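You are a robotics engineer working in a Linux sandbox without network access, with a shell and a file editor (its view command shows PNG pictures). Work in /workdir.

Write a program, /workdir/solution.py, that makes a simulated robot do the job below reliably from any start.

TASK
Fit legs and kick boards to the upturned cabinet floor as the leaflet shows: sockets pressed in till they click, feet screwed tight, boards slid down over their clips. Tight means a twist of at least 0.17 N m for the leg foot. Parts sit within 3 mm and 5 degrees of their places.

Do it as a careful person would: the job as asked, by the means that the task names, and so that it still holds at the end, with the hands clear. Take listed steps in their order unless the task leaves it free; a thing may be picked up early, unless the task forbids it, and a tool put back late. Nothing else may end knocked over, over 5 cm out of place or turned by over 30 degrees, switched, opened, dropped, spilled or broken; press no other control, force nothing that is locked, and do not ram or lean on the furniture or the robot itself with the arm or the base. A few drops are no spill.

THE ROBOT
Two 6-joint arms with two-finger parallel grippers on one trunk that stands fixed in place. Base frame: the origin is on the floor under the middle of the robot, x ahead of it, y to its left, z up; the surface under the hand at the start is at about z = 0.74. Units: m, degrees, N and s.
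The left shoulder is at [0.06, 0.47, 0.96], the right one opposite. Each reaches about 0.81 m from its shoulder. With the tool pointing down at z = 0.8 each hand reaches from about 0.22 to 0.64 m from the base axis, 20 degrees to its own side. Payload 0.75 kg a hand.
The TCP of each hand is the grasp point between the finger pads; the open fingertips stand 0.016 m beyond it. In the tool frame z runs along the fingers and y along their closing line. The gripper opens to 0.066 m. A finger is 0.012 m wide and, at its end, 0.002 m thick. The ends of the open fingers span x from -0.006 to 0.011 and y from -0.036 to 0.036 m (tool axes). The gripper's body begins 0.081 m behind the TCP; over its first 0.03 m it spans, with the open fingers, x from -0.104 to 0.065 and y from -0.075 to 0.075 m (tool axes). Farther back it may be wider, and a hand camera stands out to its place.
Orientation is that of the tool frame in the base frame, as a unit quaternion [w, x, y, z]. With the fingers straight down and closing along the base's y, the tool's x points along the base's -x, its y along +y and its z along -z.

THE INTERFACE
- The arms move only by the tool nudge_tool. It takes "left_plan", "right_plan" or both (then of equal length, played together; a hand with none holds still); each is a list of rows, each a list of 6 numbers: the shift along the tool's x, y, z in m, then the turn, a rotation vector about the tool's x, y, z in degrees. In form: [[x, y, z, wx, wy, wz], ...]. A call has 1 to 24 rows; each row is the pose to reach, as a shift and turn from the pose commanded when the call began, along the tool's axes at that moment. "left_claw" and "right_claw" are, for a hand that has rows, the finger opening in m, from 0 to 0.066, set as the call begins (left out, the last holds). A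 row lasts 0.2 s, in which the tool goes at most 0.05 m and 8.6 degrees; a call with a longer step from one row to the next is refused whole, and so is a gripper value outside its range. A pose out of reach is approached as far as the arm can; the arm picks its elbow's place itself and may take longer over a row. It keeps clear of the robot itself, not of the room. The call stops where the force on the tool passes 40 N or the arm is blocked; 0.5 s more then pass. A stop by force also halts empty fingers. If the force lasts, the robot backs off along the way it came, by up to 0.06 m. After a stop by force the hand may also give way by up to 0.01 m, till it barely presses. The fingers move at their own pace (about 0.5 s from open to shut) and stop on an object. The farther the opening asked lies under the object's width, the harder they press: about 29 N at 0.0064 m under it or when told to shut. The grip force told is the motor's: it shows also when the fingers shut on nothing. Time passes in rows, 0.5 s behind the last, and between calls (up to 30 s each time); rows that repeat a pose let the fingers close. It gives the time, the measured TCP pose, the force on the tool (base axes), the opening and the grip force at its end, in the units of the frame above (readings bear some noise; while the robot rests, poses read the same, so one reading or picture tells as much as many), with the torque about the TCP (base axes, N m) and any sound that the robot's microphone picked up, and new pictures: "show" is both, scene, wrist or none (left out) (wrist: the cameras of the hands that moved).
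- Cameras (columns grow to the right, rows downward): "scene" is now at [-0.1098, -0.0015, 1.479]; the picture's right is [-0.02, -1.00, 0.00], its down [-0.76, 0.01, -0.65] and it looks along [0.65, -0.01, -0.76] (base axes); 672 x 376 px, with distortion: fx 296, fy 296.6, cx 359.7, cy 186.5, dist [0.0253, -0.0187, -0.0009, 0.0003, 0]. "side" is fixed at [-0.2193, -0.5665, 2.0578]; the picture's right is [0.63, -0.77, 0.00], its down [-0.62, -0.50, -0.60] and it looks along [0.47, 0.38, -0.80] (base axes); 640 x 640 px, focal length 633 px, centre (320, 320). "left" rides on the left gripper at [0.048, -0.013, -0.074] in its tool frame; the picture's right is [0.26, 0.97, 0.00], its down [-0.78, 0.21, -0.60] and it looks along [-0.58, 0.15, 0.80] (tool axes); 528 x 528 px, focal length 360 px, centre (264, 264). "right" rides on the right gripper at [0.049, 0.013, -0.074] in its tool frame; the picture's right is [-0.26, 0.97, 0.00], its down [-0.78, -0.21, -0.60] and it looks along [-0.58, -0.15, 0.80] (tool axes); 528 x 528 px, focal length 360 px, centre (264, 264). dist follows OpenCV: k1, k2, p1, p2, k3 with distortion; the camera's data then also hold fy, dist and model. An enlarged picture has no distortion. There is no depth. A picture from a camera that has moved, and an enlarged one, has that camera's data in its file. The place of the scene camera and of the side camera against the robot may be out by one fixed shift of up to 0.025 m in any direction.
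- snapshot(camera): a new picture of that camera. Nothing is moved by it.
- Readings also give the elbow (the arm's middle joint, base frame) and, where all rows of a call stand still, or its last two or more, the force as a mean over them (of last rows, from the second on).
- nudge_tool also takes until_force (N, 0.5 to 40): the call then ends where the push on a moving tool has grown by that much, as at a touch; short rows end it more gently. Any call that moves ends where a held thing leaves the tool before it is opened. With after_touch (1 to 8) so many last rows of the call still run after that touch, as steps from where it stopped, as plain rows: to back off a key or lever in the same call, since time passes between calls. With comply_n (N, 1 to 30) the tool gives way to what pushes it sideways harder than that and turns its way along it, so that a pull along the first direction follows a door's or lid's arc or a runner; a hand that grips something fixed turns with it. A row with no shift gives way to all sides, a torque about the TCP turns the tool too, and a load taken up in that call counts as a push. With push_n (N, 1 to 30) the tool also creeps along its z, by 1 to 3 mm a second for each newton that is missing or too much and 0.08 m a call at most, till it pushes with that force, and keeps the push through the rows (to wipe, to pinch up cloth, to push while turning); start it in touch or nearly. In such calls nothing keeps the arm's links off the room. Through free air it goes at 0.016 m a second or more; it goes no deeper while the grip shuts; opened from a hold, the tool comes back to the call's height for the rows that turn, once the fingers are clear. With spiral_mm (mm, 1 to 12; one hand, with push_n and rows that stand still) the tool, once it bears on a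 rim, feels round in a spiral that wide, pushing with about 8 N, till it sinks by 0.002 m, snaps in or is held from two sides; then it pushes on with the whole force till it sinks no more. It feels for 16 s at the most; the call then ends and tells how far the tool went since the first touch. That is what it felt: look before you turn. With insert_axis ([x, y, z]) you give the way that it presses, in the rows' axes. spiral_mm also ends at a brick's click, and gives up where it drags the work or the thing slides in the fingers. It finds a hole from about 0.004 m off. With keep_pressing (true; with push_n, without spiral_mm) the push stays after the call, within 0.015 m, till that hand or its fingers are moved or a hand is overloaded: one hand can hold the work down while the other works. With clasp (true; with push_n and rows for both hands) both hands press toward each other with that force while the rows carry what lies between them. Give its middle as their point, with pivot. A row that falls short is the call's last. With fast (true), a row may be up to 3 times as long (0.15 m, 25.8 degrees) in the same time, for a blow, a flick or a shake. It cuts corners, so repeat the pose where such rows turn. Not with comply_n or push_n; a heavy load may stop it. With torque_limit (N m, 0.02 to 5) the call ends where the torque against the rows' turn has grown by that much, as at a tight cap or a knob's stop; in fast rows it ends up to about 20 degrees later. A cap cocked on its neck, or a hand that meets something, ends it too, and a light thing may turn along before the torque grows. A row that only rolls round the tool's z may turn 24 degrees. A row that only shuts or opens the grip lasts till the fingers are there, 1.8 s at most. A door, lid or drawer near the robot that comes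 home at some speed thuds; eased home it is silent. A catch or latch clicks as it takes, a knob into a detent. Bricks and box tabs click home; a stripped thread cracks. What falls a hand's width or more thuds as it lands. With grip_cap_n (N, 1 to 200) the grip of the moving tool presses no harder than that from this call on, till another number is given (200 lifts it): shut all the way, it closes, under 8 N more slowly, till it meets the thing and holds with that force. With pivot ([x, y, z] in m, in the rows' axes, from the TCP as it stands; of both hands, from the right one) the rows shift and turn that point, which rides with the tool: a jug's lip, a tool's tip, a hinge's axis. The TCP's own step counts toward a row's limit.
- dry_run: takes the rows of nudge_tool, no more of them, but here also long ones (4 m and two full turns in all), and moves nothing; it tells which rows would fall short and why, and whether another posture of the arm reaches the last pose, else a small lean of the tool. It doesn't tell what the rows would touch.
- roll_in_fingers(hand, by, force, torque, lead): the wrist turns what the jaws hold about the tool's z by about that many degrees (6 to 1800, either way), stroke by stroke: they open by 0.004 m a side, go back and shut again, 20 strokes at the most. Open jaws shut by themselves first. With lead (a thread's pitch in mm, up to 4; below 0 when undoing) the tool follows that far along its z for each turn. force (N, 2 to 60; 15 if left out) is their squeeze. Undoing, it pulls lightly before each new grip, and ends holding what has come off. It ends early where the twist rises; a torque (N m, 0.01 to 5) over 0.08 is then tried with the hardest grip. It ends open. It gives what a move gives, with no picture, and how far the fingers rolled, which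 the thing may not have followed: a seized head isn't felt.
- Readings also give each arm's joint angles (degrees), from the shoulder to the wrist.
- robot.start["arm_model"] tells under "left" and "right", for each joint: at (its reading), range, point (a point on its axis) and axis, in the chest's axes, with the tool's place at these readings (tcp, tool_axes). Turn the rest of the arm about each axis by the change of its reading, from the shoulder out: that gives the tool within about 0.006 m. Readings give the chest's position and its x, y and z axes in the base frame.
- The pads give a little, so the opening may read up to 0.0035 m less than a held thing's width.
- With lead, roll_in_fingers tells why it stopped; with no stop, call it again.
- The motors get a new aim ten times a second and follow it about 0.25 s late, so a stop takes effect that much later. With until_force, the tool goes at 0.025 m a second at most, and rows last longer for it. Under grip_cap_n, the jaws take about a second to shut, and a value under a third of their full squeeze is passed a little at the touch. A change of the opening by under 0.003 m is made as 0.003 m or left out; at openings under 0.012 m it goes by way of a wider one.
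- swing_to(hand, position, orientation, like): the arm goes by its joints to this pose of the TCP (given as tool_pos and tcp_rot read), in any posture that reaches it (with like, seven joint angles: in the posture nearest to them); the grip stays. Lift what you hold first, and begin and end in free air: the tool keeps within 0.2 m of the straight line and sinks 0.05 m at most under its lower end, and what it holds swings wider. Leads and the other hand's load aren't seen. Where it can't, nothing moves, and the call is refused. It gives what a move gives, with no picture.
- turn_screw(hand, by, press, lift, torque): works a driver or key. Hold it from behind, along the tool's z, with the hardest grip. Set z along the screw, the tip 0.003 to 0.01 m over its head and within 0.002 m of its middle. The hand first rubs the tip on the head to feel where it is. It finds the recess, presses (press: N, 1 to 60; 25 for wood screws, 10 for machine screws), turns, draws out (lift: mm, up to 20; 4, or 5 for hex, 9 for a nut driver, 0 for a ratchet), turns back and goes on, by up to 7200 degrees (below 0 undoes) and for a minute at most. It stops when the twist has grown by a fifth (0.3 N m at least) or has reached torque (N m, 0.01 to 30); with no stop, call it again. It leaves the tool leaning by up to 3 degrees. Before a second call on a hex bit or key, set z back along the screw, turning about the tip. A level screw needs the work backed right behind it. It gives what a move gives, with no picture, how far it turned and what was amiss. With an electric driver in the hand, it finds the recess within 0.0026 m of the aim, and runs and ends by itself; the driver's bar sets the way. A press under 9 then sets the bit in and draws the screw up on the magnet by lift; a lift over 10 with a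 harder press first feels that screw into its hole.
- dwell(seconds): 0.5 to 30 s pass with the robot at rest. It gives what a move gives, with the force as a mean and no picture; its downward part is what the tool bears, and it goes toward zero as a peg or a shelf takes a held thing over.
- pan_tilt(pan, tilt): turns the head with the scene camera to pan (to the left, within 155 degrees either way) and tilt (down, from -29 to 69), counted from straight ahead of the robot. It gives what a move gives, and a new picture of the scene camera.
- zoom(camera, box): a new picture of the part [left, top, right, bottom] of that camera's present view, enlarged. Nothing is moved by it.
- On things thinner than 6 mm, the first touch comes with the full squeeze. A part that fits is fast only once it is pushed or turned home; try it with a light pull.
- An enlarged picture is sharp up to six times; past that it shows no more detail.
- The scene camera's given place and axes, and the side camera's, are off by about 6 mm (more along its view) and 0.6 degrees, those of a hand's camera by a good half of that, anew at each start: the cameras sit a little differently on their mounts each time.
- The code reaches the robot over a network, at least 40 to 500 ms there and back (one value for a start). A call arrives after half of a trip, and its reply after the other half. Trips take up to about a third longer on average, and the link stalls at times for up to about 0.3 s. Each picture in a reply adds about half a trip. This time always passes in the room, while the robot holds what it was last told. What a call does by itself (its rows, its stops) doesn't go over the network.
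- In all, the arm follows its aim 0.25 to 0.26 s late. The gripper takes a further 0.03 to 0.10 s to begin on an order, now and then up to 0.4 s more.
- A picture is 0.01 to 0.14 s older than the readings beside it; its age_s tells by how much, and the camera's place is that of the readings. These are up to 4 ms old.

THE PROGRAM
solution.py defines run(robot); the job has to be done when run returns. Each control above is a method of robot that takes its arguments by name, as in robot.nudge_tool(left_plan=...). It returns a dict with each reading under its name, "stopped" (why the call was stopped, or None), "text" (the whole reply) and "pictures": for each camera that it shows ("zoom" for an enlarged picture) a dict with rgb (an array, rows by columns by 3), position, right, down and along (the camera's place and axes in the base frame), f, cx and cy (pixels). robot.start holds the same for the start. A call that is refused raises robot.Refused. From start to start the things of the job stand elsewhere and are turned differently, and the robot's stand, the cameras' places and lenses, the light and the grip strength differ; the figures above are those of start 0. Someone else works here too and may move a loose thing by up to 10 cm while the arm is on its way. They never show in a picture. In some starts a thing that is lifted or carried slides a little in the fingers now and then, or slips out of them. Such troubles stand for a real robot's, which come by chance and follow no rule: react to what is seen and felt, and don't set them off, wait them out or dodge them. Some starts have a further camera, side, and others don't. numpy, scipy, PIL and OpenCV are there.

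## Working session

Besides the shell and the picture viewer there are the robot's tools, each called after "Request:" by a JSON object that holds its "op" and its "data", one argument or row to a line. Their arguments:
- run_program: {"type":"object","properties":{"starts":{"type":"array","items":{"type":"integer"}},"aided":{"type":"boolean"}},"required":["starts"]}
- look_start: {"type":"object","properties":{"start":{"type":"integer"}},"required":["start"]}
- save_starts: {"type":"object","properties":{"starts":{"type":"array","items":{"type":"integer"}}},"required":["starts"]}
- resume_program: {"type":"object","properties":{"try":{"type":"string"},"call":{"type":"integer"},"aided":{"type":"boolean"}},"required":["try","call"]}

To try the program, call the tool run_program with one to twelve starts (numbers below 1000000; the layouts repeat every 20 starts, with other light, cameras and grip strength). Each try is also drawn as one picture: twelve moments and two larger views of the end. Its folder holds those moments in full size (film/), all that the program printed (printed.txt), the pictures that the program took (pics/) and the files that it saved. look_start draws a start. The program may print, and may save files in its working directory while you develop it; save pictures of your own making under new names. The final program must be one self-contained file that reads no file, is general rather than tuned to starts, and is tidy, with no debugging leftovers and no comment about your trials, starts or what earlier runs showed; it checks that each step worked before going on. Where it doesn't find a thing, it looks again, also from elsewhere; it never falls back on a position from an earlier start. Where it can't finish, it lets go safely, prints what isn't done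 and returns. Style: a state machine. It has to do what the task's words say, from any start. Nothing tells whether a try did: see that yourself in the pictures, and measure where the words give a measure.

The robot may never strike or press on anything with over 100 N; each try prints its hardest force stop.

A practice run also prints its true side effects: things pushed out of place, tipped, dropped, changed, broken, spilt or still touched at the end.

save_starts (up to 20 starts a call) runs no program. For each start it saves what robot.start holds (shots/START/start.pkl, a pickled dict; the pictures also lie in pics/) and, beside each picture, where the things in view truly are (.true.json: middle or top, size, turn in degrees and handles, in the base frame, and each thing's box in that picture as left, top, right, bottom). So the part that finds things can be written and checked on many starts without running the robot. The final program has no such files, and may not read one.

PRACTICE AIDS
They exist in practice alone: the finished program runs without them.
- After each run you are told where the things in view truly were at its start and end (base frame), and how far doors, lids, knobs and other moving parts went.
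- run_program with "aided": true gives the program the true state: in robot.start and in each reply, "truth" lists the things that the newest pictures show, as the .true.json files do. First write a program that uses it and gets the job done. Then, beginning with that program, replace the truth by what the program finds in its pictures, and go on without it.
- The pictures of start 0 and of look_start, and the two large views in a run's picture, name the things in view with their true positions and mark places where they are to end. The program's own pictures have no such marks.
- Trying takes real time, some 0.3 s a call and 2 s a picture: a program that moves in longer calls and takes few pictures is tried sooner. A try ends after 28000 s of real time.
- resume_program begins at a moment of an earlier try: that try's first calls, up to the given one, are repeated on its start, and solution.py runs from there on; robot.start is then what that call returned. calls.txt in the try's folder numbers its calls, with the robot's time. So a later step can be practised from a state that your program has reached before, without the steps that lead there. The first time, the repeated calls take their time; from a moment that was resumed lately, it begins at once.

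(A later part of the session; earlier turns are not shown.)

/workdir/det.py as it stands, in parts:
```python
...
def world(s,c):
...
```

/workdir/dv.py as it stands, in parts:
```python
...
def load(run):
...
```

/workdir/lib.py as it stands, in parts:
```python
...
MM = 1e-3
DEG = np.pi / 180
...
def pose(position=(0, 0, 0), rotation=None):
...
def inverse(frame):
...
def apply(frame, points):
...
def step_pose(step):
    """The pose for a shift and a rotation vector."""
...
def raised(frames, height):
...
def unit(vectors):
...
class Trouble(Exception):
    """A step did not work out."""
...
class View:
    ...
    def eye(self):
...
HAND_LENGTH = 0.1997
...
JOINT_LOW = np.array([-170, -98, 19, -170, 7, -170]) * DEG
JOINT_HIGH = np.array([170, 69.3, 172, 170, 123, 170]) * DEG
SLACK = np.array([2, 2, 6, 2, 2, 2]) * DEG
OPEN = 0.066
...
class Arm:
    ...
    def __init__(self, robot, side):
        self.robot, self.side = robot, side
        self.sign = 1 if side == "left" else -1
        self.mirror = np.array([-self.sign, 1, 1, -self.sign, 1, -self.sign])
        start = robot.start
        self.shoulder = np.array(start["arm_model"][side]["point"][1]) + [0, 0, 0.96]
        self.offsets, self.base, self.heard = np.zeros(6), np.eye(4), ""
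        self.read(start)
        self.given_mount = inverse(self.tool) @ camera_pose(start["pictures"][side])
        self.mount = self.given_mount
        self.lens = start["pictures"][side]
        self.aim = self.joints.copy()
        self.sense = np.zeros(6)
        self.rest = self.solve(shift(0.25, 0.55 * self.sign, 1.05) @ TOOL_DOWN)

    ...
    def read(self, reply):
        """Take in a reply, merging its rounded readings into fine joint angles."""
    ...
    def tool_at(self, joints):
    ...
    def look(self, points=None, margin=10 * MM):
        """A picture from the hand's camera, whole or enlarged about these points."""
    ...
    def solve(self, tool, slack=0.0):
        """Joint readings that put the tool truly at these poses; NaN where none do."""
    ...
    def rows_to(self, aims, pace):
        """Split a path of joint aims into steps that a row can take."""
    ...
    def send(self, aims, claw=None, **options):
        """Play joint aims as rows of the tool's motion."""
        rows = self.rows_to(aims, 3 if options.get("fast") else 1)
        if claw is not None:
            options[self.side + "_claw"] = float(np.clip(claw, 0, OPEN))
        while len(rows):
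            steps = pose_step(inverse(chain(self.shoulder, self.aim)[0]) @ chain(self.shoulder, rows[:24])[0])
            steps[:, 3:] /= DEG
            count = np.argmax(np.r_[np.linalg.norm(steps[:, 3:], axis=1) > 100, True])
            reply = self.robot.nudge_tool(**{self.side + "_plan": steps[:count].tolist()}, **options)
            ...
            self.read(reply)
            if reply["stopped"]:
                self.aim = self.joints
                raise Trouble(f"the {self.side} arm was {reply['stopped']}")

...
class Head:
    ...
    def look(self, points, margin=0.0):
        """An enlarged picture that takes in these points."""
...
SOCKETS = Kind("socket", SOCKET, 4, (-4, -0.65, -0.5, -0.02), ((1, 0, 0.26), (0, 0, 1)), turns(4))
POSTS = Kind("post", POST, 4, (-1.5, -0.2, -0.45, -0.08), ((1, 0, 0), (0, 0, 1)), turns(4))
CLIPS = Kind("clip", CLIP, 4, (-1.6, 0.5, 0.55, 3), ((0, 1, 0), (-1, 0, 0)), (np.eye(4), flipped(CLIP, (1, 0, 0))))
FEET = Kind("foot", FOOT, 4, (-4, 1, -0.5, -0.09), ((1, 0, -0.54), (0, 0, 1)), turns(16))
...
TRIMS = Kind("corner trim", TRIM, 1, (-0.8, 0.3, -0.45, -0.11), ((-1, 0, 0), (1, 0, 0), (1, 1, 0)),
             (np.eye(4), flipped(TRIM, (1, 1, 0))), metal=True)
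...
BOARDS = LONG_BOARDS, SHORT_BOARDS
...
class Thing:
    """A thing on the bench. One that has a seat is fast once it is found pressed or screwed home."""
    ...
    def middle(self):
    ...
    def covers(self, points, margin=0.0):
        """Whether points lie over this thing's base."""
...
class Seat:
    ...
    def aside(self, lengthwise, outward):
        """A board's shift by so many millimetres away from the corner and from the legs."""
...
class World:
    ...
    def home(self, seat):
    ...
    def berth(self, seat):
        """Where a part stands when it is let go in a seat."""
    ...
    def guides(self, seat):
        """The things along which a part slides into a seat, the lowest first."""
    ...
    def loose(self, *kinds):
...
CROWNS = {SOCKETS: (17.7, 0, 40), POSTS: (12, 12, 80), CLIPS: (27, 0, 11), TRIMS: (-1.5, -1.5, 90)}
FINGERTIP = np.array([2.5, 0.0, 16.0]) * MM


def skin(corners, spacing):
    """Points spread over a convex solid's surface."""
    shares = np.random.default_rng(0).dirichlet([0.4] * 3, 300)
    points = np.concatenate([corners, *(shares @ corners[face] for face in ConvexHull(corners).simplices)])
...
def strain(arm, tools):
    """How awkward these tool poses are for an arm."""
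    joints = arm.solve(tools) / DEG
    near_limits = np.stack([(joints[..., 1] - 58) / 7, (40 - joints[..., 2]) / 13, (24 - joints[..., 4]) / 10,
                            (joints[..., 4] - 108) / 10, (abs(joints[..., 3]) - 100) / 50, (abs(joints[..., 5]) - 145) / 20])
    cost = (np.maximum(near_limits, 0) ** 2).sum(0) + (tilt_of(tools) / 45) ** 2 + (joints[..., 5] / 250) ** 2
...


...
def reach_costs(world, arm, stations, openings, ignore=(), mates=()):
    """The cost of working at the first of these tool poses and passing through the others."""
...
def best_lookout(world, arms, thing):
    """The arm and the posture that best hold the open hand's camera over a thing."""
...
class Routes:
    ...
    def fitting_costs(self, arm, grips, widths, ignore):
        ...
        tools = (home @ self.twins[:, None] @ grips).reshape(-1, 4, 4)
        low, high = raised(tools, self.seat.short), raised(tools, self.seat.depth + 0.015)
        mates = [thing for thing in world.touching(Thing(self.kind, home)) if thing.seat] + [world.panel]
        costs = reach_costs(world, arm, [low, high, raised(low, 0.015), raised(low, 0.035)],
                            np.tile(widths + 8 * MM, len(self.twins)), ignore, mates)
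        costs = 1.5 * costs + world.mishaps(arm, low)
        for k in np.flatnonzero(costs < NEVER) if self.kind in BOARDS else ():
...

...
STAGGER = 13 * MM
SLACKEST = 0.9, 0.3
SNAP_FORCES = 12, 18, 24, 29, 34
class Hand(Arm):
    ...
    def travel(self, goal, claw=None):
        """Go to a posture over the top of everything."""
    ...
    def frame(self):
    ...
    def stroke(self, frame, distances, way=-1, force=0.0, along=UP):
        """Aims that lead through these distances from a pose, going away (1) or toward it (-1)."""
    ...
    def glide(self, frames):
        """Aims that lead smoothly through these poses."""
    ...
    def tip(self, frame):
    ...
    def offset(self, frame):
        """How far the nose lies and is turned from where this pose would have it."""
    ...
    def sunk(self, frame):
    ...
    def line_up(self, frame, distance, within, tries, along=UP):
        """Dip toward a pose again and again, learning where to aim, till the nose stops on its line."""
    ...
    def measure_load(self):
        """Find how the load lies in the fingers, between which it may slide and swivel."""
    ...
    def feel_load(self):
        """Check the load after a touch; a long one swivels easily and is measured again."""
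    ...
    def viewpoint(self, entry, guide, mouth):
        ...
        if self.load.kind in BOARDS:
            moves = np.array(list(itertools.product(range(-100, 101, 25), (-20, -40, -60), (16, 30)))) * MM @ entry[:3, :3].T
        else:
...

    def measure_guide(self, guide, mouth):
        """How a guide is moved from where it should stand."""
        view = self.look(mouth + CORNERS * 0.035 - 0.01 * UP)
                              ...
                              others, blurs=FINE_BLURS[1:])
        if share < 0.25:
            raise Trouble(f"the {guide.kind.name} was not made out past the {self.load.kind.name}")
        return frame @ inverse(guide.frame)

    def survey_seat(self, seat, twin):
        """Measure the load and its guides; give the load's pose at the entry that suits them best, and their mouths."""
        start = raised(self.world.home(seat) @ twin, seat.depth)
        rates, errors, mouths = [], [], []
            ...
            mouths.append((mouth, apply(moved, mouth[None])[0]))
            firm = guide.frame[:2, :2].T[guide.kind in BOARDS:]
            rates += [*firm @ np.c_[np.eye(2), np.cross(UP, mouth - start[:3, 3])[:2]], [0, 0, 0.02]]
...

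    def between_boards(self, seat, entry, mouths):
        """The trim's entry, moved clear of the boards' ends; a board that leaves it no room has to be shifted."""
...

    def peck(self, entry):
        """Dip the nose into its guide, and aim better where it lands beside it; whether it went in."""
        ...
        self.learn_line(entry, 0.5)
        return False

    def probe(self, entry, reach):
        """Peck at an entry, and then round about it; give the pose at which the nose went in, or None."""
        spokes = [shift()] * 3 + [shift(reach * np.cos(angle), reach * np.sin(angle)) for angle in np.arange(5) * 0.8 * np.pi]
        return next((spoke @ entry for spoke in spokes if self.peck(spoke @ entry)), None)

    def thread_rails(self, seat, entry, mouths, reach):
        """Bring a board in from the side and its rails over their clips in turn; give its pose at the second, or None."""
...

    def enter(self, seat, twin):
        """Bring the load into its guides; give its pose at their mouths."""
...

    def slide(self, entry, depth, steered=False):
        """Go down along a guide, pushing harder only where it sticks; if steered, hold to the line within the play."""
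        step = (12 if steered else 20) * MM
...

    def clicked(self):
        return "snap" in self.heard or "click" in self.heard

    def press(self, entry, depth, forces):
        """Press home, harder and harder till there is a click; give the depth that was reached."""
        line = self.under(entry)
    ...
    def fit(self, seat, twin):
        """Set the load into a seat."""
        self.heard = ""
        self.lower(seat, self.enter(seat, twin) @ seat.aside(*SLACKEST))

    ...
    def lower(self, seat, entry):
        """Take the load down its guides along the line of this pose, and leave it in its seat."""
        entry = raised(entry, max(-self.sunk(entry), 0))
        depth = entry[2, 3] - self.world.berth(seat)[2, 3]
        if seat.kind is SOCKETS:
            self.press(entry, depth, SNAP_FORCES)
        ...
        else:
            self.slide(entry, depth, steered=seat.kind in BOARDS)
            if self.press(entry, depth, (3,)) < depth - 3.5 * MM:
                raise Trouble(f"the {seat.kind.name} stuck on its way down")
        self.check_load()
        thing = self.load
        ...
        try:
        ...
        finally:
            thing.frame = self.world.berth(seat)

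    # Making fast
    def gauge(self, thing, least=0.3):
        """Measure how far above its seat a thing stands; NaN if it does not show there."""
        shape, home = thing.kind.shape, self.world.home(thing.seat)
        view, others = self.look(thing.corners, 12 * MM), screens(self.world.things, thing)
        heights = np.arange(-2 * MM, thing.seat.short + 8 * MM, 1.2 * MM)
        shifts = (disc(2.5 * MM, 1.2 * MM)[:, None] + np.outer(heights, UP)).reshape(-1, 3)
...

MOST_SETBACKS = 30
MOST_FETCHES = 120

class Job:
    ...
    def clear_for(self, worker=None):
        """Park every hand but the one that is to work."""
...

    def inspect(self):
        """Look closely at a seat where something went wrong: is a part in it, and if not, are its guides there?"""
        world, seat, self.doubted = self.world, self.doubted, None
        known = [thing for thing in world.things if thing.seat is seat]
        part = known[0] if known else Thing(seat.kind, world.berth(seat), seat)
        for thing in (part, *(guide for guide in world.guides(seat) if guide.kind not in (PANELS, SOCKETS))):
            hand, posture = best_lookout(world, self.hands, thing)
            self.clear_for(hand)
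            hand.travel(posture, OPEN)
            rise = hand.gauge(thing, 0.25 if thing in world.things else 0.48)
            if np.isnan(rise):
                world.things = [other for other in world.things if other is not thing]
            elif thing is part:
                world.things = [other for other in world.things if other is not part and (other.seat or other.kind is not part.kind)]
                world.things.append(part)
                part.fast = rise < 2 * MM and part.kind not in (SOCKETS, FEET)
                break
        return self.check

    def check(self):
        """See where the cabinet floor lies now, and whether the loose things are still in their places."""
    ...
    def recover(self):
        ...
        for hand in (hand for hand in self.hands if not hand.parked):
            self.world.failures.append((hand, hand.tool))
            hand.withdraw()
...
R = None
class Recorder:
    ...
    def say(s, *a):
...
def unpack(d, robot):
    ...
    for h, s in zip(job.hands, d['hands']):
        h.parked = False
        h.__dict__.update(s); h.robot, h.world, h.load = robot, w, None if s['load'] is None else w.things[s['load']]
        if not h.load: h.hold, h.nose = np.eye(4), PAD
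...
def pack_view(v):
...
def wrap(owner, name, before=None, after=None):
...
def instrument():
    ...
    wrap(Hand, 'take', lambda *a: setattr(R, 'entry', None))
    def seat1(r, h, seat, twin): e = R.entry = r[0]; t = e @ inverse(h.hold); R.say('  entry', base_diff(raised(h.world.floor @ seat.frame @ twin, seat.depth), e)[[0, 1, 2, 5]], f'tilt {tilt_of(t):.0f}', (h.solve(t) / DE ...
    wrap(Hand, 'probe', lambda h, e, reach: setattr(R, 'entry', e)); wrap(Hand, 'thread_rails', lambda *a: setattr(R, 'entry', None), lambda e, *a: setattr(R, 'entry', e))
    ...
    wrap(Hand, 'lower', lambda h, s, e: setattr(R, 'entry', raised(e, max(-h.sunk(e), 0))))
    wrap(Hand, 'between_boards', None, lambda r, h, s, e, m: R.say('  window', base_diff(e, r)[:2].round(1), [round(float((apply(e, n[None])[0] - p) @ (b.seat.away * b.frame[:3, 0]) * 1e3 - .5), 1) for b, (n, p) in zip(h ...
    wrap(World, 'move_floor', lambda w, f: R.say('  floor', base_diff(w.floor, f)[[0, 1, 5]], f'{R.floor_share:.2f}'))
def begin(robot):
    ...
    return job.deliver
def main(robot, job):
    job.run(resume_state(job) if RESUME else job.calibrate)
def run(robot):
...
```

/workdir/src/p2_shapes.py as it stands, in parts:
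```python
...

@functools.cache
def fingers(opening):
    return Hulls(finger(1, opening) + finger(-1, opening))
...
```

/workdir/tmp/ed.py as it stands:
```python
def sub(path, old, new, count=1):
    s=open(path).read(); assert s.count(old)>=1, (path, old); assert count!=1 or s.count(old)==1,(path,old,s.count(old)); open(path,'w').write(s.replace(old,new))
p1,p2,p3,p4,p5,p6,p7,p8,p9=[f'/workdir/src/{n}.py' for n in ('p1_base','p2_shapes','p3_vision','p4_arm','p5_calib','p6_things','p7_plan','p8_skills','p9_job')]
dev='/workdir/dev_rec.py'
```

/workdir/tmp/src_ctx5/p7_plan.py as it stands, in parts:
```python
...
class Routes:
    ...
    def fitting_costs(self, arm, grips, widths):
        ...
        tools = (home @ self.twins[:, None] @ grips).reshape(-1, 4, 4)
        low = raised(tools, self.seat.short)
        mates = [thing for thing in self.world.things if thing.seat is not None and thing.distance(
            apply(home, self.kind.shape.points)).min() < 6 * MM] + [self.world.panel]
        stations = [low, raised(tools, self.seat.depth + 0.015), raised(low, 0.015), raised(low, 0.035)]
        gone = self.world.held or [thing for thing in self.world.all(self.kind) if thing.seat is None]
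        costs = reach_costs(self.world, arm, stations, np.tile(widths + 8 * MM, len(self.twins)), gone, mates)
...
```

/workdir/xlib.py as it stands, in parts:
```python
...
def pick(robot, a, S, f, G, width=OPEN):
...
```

View /workdir/start0/pics/000_side.png

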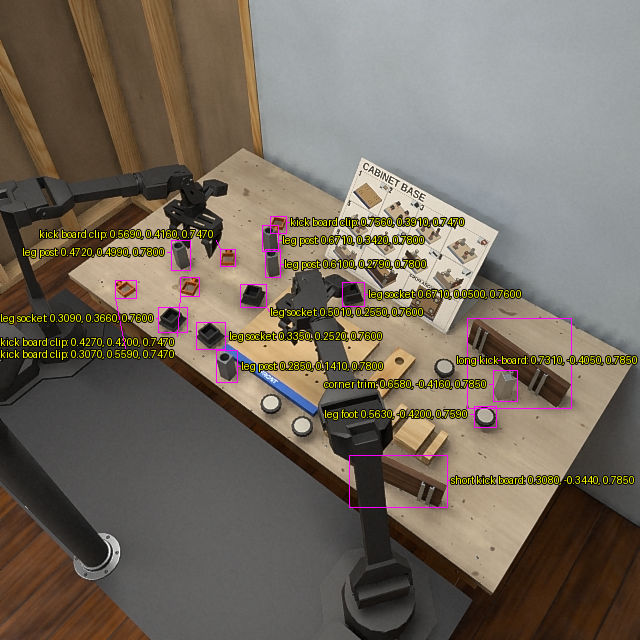

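```bash
cd /workdir && cp -r src tmp/src_ctx9a && python3 - <<'EOF'
exec(open('tmp/ed.py').read())
# arms
sub(p4,'JOINT_HIGH = np.array([170, 69.3, 172,','JOINT_HIGH = np.array([170, 69.3, 152,')
sub(p4,'        self.aim = self.joints.copy()\n','        self.aim = self.wanted = self.joints.copy()\n')
sub(p4,'''        rows = self.rows_to(aims, 3 if options.get("fast") else 1)
''','''        rows, self.wanted = self.rows_to(aims, 3 if options.get("fast") else 1), aims[-1]
''')
sub(p4,'''            if reply["stopped"]:
                self.aim = self.joints
                raise Trouble(f"the {self.side} arm was {reply['stopped']}")''','''            if reply["stopped"] or "out of reach" in reply["text"] and abs(self.aim - self.joints).max() > 4 * DEG:
                self.aim = self.joints
                raise Trouble(f"the {self.side} arm was {reply['stopped'] or 'kept from its aim'}")''')
# planning
sub(p7,'''    joints = arm.solve(tools) / DEG
    near_limits = np.stack([(joints[..., 1] - 58) / 7, (40 - joints[..., 2]) / 13, (24 - joints[..., 4]) / 10,
                            (joints[..., 4] - 108) / 10, (abs(joints[..., 3]) - 100) / 50, (abs(joints[..., 5]) - 145) / 20])''',
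'''    joints, wrist_ahead = arm.solve(tools) / DEG, tools[..., 0, 3] - HAND_LENGTH * tools[..., 0, 2]
    near_limits = np.stack([(joints[..., 1] - 58) / 7, (40 - joints[..., 2]) / 13, (joints[..., 2] - 140) / 10,
                            (abs(joints[..., 3]) - 100) / 50, (24 - joints[..., 4]) / 10, (joints[..., 4] - 108) / 10,
                            (abs(joints[..., 5]) - 145) / 20, (0.18 - wrist_ahead) / 0.03])''')
sub(p7,'''FINGERTIP = np.array([2.5, 0.0, 16.0]) * MM
''','''FINGERTIP = np.array([2.5, 0.0, 16.0]) * MM

# The trim goes on leaning, so that the tips of its inner walls are lowest.
TRIM_TIPS = np.array([13.9, 13.9, 0.0]) * MM
TRIM_LEAN = 20
''')
sub(p7,'''@functools.cache
def grips_of(kind):''','''def leaning(trim, inward, depth, lean=TRIM_LEAN):
    """A trim's pose, leant toward the legs about its tips; these are moved by millimetres across each board and down."""
    tips = TRIM_TIPS + np.array([inward, inward, -depth]) * MM
    return trim @ pose(tips) @ step_pose(np.r_[0, 0, 0, unit(Y - X) * lean * DEG]) @ pose(-TRIM_TIPS)


@functools.cache
def grips_of(kind):''')
sub(p7,'''        low, high = raised(tools, self.seat.short), raised(tools, self.seat.depth + 0.015)
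''','''        low = raised(tools, self.seat.short)
        stations = [low, raised(tools, self.seat.depth + 0.015), raised(low, 0.015), raised(low, 0.035)]
        if self.kind is TRIMS:
            stations.append(leaning(raised(home, self.seat.depth), 6, -12) @ inverse(home) @ tools)
''')
sub(p7,'''        costs = reach_costs(world, arm, [low, high, raised(low, 0.015), raised(low, 0.035)],
                            np.tile(widths + 8 * MM, len(self.twins)), ignore, mates)
''','''        costs = reach_costs(world, arm, stations, np.tile(widths + 8 * MM, len(self.twins)), ignore, mates)
''')
# skills
sub(p8,'SLACKEST = 0.9, 0.3','SLACKEST = 1.2, 0.3')
sub(p8,'itertools.product(range(-100, 101, 25), (-20, -40, -60), (16, 30)))) * MM @ entry[:3, :3].T',
       'itertools.product(range(-100, 101, 25), (-20, -40, -60, -90, 30), (16, 30, 75)))) * MM\n            moves = moves @ entry[:3, :3].T')
sub(p8,'''        if share < 0.25:
            raise Trouble(f"the {guide.kind.name} was not made out past the {self.load.kind.name}")
        return frame @ inverse(guide.frame)''','''        if share < 0.25 and guide.kind is not CLIPS:
            raise Trouble(f"the {guide.kind.name} was not made out past the {self.load.kind.name}")
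        return np.eye(4) if share < 0.25 else frame @ inverse(guide.frame)''')
sub(p8,'''        """How a guide is moved from where it should stand."""''','''        """How a guide is moved from where it should stand; a hidden clip is taken to be where its post holds it."""''')
sub(p8,'def survey_seat(self, seat, twin):','def survey_seat(self, seat):')
sub(p8,'start = raised(self.world.home(seat) @ twin, seat.depth)','start = raised(self.world.home(seat), seat.depth)')
sub(p8,'firm = guide.frame[:2, :2].T[guide.kind in BOARDS:]','firm = guide.frame[None, :2, 1] if guide.kind in BOARDS else np.eye(2)')
s=open(p8).read(); a=s.index('    def between_boards'); b=s.index('    def peck'); open(p8,'w').write(s[:a]+s[b:])
s=open(p8).read(); a=s.index('    def enter('); b=s.index('    def slide'); open(p8,'w').write(s[:a]+'''    def touch_boards(self, entry):
        """Set the leaning trim's tips on the boards; give the entry at the height that is felt."""
        rim = leaning(entry, -4.5, 0)
        self.line_up(rim, 5 * MM, 2 * MM, 3)
        self.send(self.stroke(rim, np.r_[3.5:-6:-1.5, -5.5, -5.5] * MM))
        self.feel_load()
        entry = raised(entry, -self.sunk(rim))
        self.send(self.stroke(rim, np.array([0, 4, 8, 8]) * MM, 1))
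        return entry

    def spread_boards(self, entry, pull):
        """Draw the boards' tops apart with the leaning trim's inner walls; whether it then sinks between them."""
        start, end, upright_bias = leaning(entry, 6, 2.3), leaning(entry, -pull, 4), self.bias
        ramp = self.tip(start) - self.tip(end)
        self.line_up(raised(end, 12 * MM), 6 * MM, 1.2 * MM, 4, unit(ramp))
        self.send(self.stroke(start, np.array([12, 12, 8, 5, 2.5, 1]) * MM)
                  + self.stroke(end, np.r_[1:0:11j, 0, 0] * np.linalg.norm(ramp), along=unit(ramp)))
        self.bias = upright_bias
        self.send(self.stroke(end, np.array([0, -1.5, -3, -4, -4, -4]) * MM, force=1.5))
        return self.sunk(end) > 2 * MM

    def hook_trim(self, entry, pull):
        """Bring the trim over the boards' ends leaning, and right it on the way down; give its entry, or None."""
        self.nose = TRIM_TIPS
        self.send(self.glide([leaning(entry, -4.5, -14, lean) for lean in np.linspace(0, TRIM_LEAN, 5)]))
        for _ in range(3):
            entry = self.touch_boards(entry)
            if self.spread_boards(entry, pull):
                shares = np.r_[0:1:13j, 1, 1]
                self.send(self.glide([leaning(entry, -pull + (pull - 3) * share, 8 + 3 * share + 8 * share ** 3,
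                                              TRIM_LEAN * (1 - share)) for share in shares]))
                self.feel_load()
                return leaning(entry, -1, 0, 0) if self.sunk(entry) > 10 * MM else None
            self.send(self.stroke(leaning(entry, -pull, 0), np.array([-2, 2, 8, 8]) * MM, 1))
            self.feel_load()
        return None

    def enter(self, seat):
        """Bring the load into its guides, searching wider each time; give its pose at their mouths."""
        self.bias = np.zeros(6)
        for reach, pull in ((0.7 * MM, 4.5), (1.3 * MM, 5.5), (1.9 * MM, 6.5)):
            entry, mouths = self.survey_seat(seat)
            if seat.kind in BOARDS:
                found = self.thread_rails(seat, entry, mouths, reach)
            elif seat.kind is TRIMS:
                found = self.hook_trim(entry, pull)
            else:
                self.line_up(entry, 3 * MM, 1.5 * MM, 3)
                found = self.probe(entry, reach)
            if found is not None:
                return found
            self.send(self.stroke(entry, np.linspace(-self.sunk(entry), 10 * MM, 6), 1)
                      + self.stroke(entry @ seat.aside(6, 20), [10 * MM] * 2, 1))
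        raise Trouble(f"the {seat.kind.name} would not go in")

'''+s[b:])
sub(p8,'''        """Go down along a guide, pushing harder only where it sticks; if steered, hold to the line within the play."""''',
'''        """Go down along a guide, pushing harder only where it sticks; whether the depth was reached.

        If steered, the hand holds to the line within the guide's play.
        """''')
sub(p8,'''                    break
            else:
                return

    def clicked''','''                    break
            else:
                return False
        return True

    def clicked''')
sub(p8,'''        """Set the load into a seat."""
        self.heard = ""
        self.lower(seat, self.enter(seat, twin) @ seat.aside(*SLACKEST))''','''        """Set the load into a seat, turned by one of its symmetries."""
        self.heard, self.hold = "", self.hold @ inverse(twin)
        self.lower(seat, self.enter(seat) @ seat.aside(*SLACKEST))''')
sub(p8,'''        depth = entry[2, 3] - self.world.berth(seat)[2, 3]
''','''        depth, short = entry[2, 3] - self.world.berth(seat)[2, 3], 0.0
''')
sub(p8,'''            self.slide(entry, depth, steered=seat.kind in BOARDS)
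            if self.press(entry, depth, (3,)) < depth - 3.5 * MM:
                raise Trouble(f"the {seat.kind.name} stuck on its way down")
''','''            steered = seat.kind in (*BOARDS, TRIMS)
            if not self.slide(entry, depth, steered):
                self.measure_load()
                ledge = self.sunk(entry)
                if ledge < depth - 6 * MM and self.probe(raised(entry, -ledge), 0.8 * MM) is not None:
                    self.slide(entry, depth, steered)
            short = depth - (self.sunk(entry) if seat.kind is TRIMS else self.press(entry, depth, (3,)))
            if short > (40 if seat.kind is TRIMS else 3.5) * MM:
                raise Trouble(f"the {seat.kind.name} stuck on its way down")
''')
sub(p8,'''            thing.frame = self.world.berth(seat)
''','''            thing.frame = raised(self.world.berth(seat), short * (seat.kind is TRIMS))
''')
sub(p8,'heights = np.arange(-2 * MM, thing.seat.short + 8 * MM, 1.2 * MM)','heights = np.arange(-2 * MM, max(thing.frame[2, 3] - home[2, 3], thing.seat.short) + 8 * MM, 1.2 * MM)')
sub(p8,'view, others = self.look(thing.corners, 12 * MM), screens','view, others = self.look(np.r_[thing.corners, apply(home, shape.corners)], 12 * MM), screens')
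# job
s=open(p9).read(); a=s.index('    def inspect('); b=s.index('    def check('); open(p9,'w').write(s[:a]+'''    def inspect(self):
        """Look closely at a seat where something went wrong: is a part in it, and if not, are its guides there?"""
        world, seat, self.doubted = self.world, self.doubted, None
        part = next((thing for thing in world.things if thing.seat is seat), Thing(seat.kind, world.berth(seat), seat))
        elsewhere = not part.fast and self.pick.thing in world.loose(seat.kind) and not self.pick.thing.covers(part.middle[None])[0]
        for thing in [part] * (not elsewhere) + [guide for guide in world.guides(seat) if guide.kind in (POSTS, *BOARDS)]:
            hand, posture = best_lookout(world, self.hands, thing)
            self.clear_for(hand)
            hand.travel(posture, OPEN)
            rise = hand.gauge(thing, 0.3 if thing in world.things else 0.56)
            if np.isnan(rise):
                world.things = [other for other in world.things if other is not thing]
            elif thing is part:
                world.things = [other for other in world.things if other is not part and (other.seat or other.kind is not part.kind)]
                world.things.append(part)
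                part.fast = rise < 2 * MM and part.kind not in (SOCKETS, FEET)
                break
        return self.check

'''+s[b:])
sub(p9,'elsewhere = not part.fast and self.pick.thing','elsewhere = part not in world.things and self.pick.thing')
sub(p9,'self.world.failures.append((hand, hand.tool))','self.world.failures.append((hand, hand.tool_at(hand.wanted)))')
sub(p9,'MOST_SETBACKS = 30\nMOST_FETCHES = 120','MOST_SETBACKS = 16\nMOST_FETCHES = 70')
sub(dev,'def seat1(r, h, seat, twin): e','def seat1(r, h, seat): e')
sub(dev,'h.world.floor @ seat.frame @ twin,','h.world.floor @ seat.frame,')
s=open(dev).read(); a=s.index("    wrap(Hand, 'between_boards'"); b=s.index("    wrap(World, 'move_floor'")
open(dev,'w').write(s[:a]+'''    wrap(Hand, 'touch_boards', lambda h, e: setattr(R, 'entry', leaning(e, 0, 0)), lambda r, h, e: R.say(f'  touch {(r - e)[2, 3] * 1e3:.1f}'))
    wrap(Hand, 'spread_boards', lambda h, e, p: setattr(R, 'entry', leaning(e, 0, 0)), lambda r, h, e, p: (R.say(f'  spread {p} {r}', (h.joints / DEG).round()), _pk.dump(pack_view(h.look()), open(f'h{R.n:04d}.pkl', 'wb'))))
    wrap(Hand, 'hook_trim', None, lambda r, h, e, p: R.say('  hooked', r is not None, (h.offset(e) * np.repeat([1e3, 1 / DEG], 3)).round(1), h.force.round()))
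'''+s[b:])
sub(dev,"def main(robot, job):\n","MOST_SETBACKS = 8\ndef main(robot, job):\n")
sub(dev,"        h.parked = False\n","        h.parked = False; h.wanted = s['aim']\n")
EOF
python3 build.py lib && grep -n "def line_up" -A14 src/p8* | head -5; cat src/p1* | sed -n 20,108p
```

```text
142:    def line_up(self, frame, distance, within, tries, along=UP):
143-        """Dip toward a pose again and again, learning where to aim, till the nose stops on its line."""
144-        goal = pose(distance * along) @ frame
145-        for _ in range(tries):
146-            self.send(self.stroke(goal, [8 * MM] * 2, 1, along=along)

MM = 1e-3
DEG = np.pi / 180
BENCH_Z = 0.74
UP = np.array([0.0, 0.0, 1.0])


# ---------------------------------------------------------------- poses

def pose(position=(0, 0, 0), rotation=None):
    out = np.eye(4)
    out[:3, 3] = position
    if rotation is not None:
        out[:3, :3] = rotation
    return out


def shift(x=0.0, y=0.0, z=0.0):
    return pose((x, y, z))


def axis_turn(axis, angle):
    """Rotation matrices about a coordinate axis, for one angle or an array."""
    angle = np.asarray(angle, float)
    i, j = (axis + 1) % 3, (axis + 2) % 3
    out = np.zeros(angle.shape + (3, 3))
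    out[..., axis, axis] = 1
    out[..., i, i] = out[..., j, j] = np.cos(angle)
    out[..., j, i] = np.sin(angle)
    out[..., i, j] = -out[..., j, i]
    return out


def turn(axis, degrees):
    return pose(rotation=axis_turn("xyz".index(axis), degrees * DEG))


def inverse(frame):
    out = np.zeros_like(frame)
    back = np.swapaxes(frame[..., :3, :3], -1, -2)
    out[..., :3, :3] = back
    out[..., :3, 3] = -(back @ frame[..., :3, 3:])[..., 0]
    out[..., 3, 3] = 1
    return out


def apply(frame, points):
    return points @ np.swapaxes(frame[..., :3, :3], -1, -2) + frame[..., None, :3, 3]


def step_pose(step):
    """The pose for a shift and a rotation vector."""
    return pose(step[:3], cv2.Rodrigues(np.asarray(step[3:], float))[0])


def pose_step(frame):
    """The shift and the rotation vector of a pose."""
    return np.concatenate([frame[..., :3, 3], Rotation.from_matrix(frame[..., :3, :3]).as_rotvec()], -1)


def gap(a, b):
    """Distance and angle between two poses."""
    step = pose_step(inverse(a) @ b)
    return np.linalg.norm(step[:3]), np.linalg.norm(step[3:])


def raised(frames, height):
    out = np.array(frames)
    out[..., 2, 3] += height
    return out


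def heading(frame):
    return np.arctan2(frame[1, 0], frame[0, 0])


def unit(vectors):
    return vectors / np.maximum(np.linalg.norm(vectors, axis=-1, keepdims=True), 1e-12)


def quaternion_pose(position, wxyz):
    return pose(position, Rotation.from_quat(np.roll(wxyz, -1)).as_matrix())


TOOL_DOWN = turn("y", 180)


class Trouble(Exception):
    """A step did not work out."""
```

```bash
cd /workdir && ls && wc -l src/*
```

```text
bore.py
build.py
cal0.py
cal1.py
cal2.py
cal3.py
cal4.py
cal5.py
carve.py
col.py
det.py
dev_rec.py
dims.py
dv.py
ev.sh
exp1.py
exp10.py
exp11.py
exp12.py
exp13.py
exp14.py
exp15.py
exp16.py
exp17.py
exp2.py
exp3.py
exp4.py
exp5.py
exp6.py
exp7.py
exp8.py
exp9.py
explib.py
fixdims.py
ih.py
ih2.py
lg.py
lib.py
par.sh
pics
plan.py
reach.py
rg.sh
runs
shots
show.py
solution.py
src
srv0.py
srv1.py
srv2.py
start0
stiff.py
t1.py
tmp
tools.py
tq.py
xlib.py
zb.py
zd.py
   108 src/p1_base.py
   169 src/p2_shapes.py
   255 src/p3_vision.py
   196 src/p4_arm.py
   126 src/p5_calib.py
   449 src/p6_things.py
   339 src/p7_plan.py
   566 src/p8_skills.py
   223 src/p9_job.py
  2431 total
```

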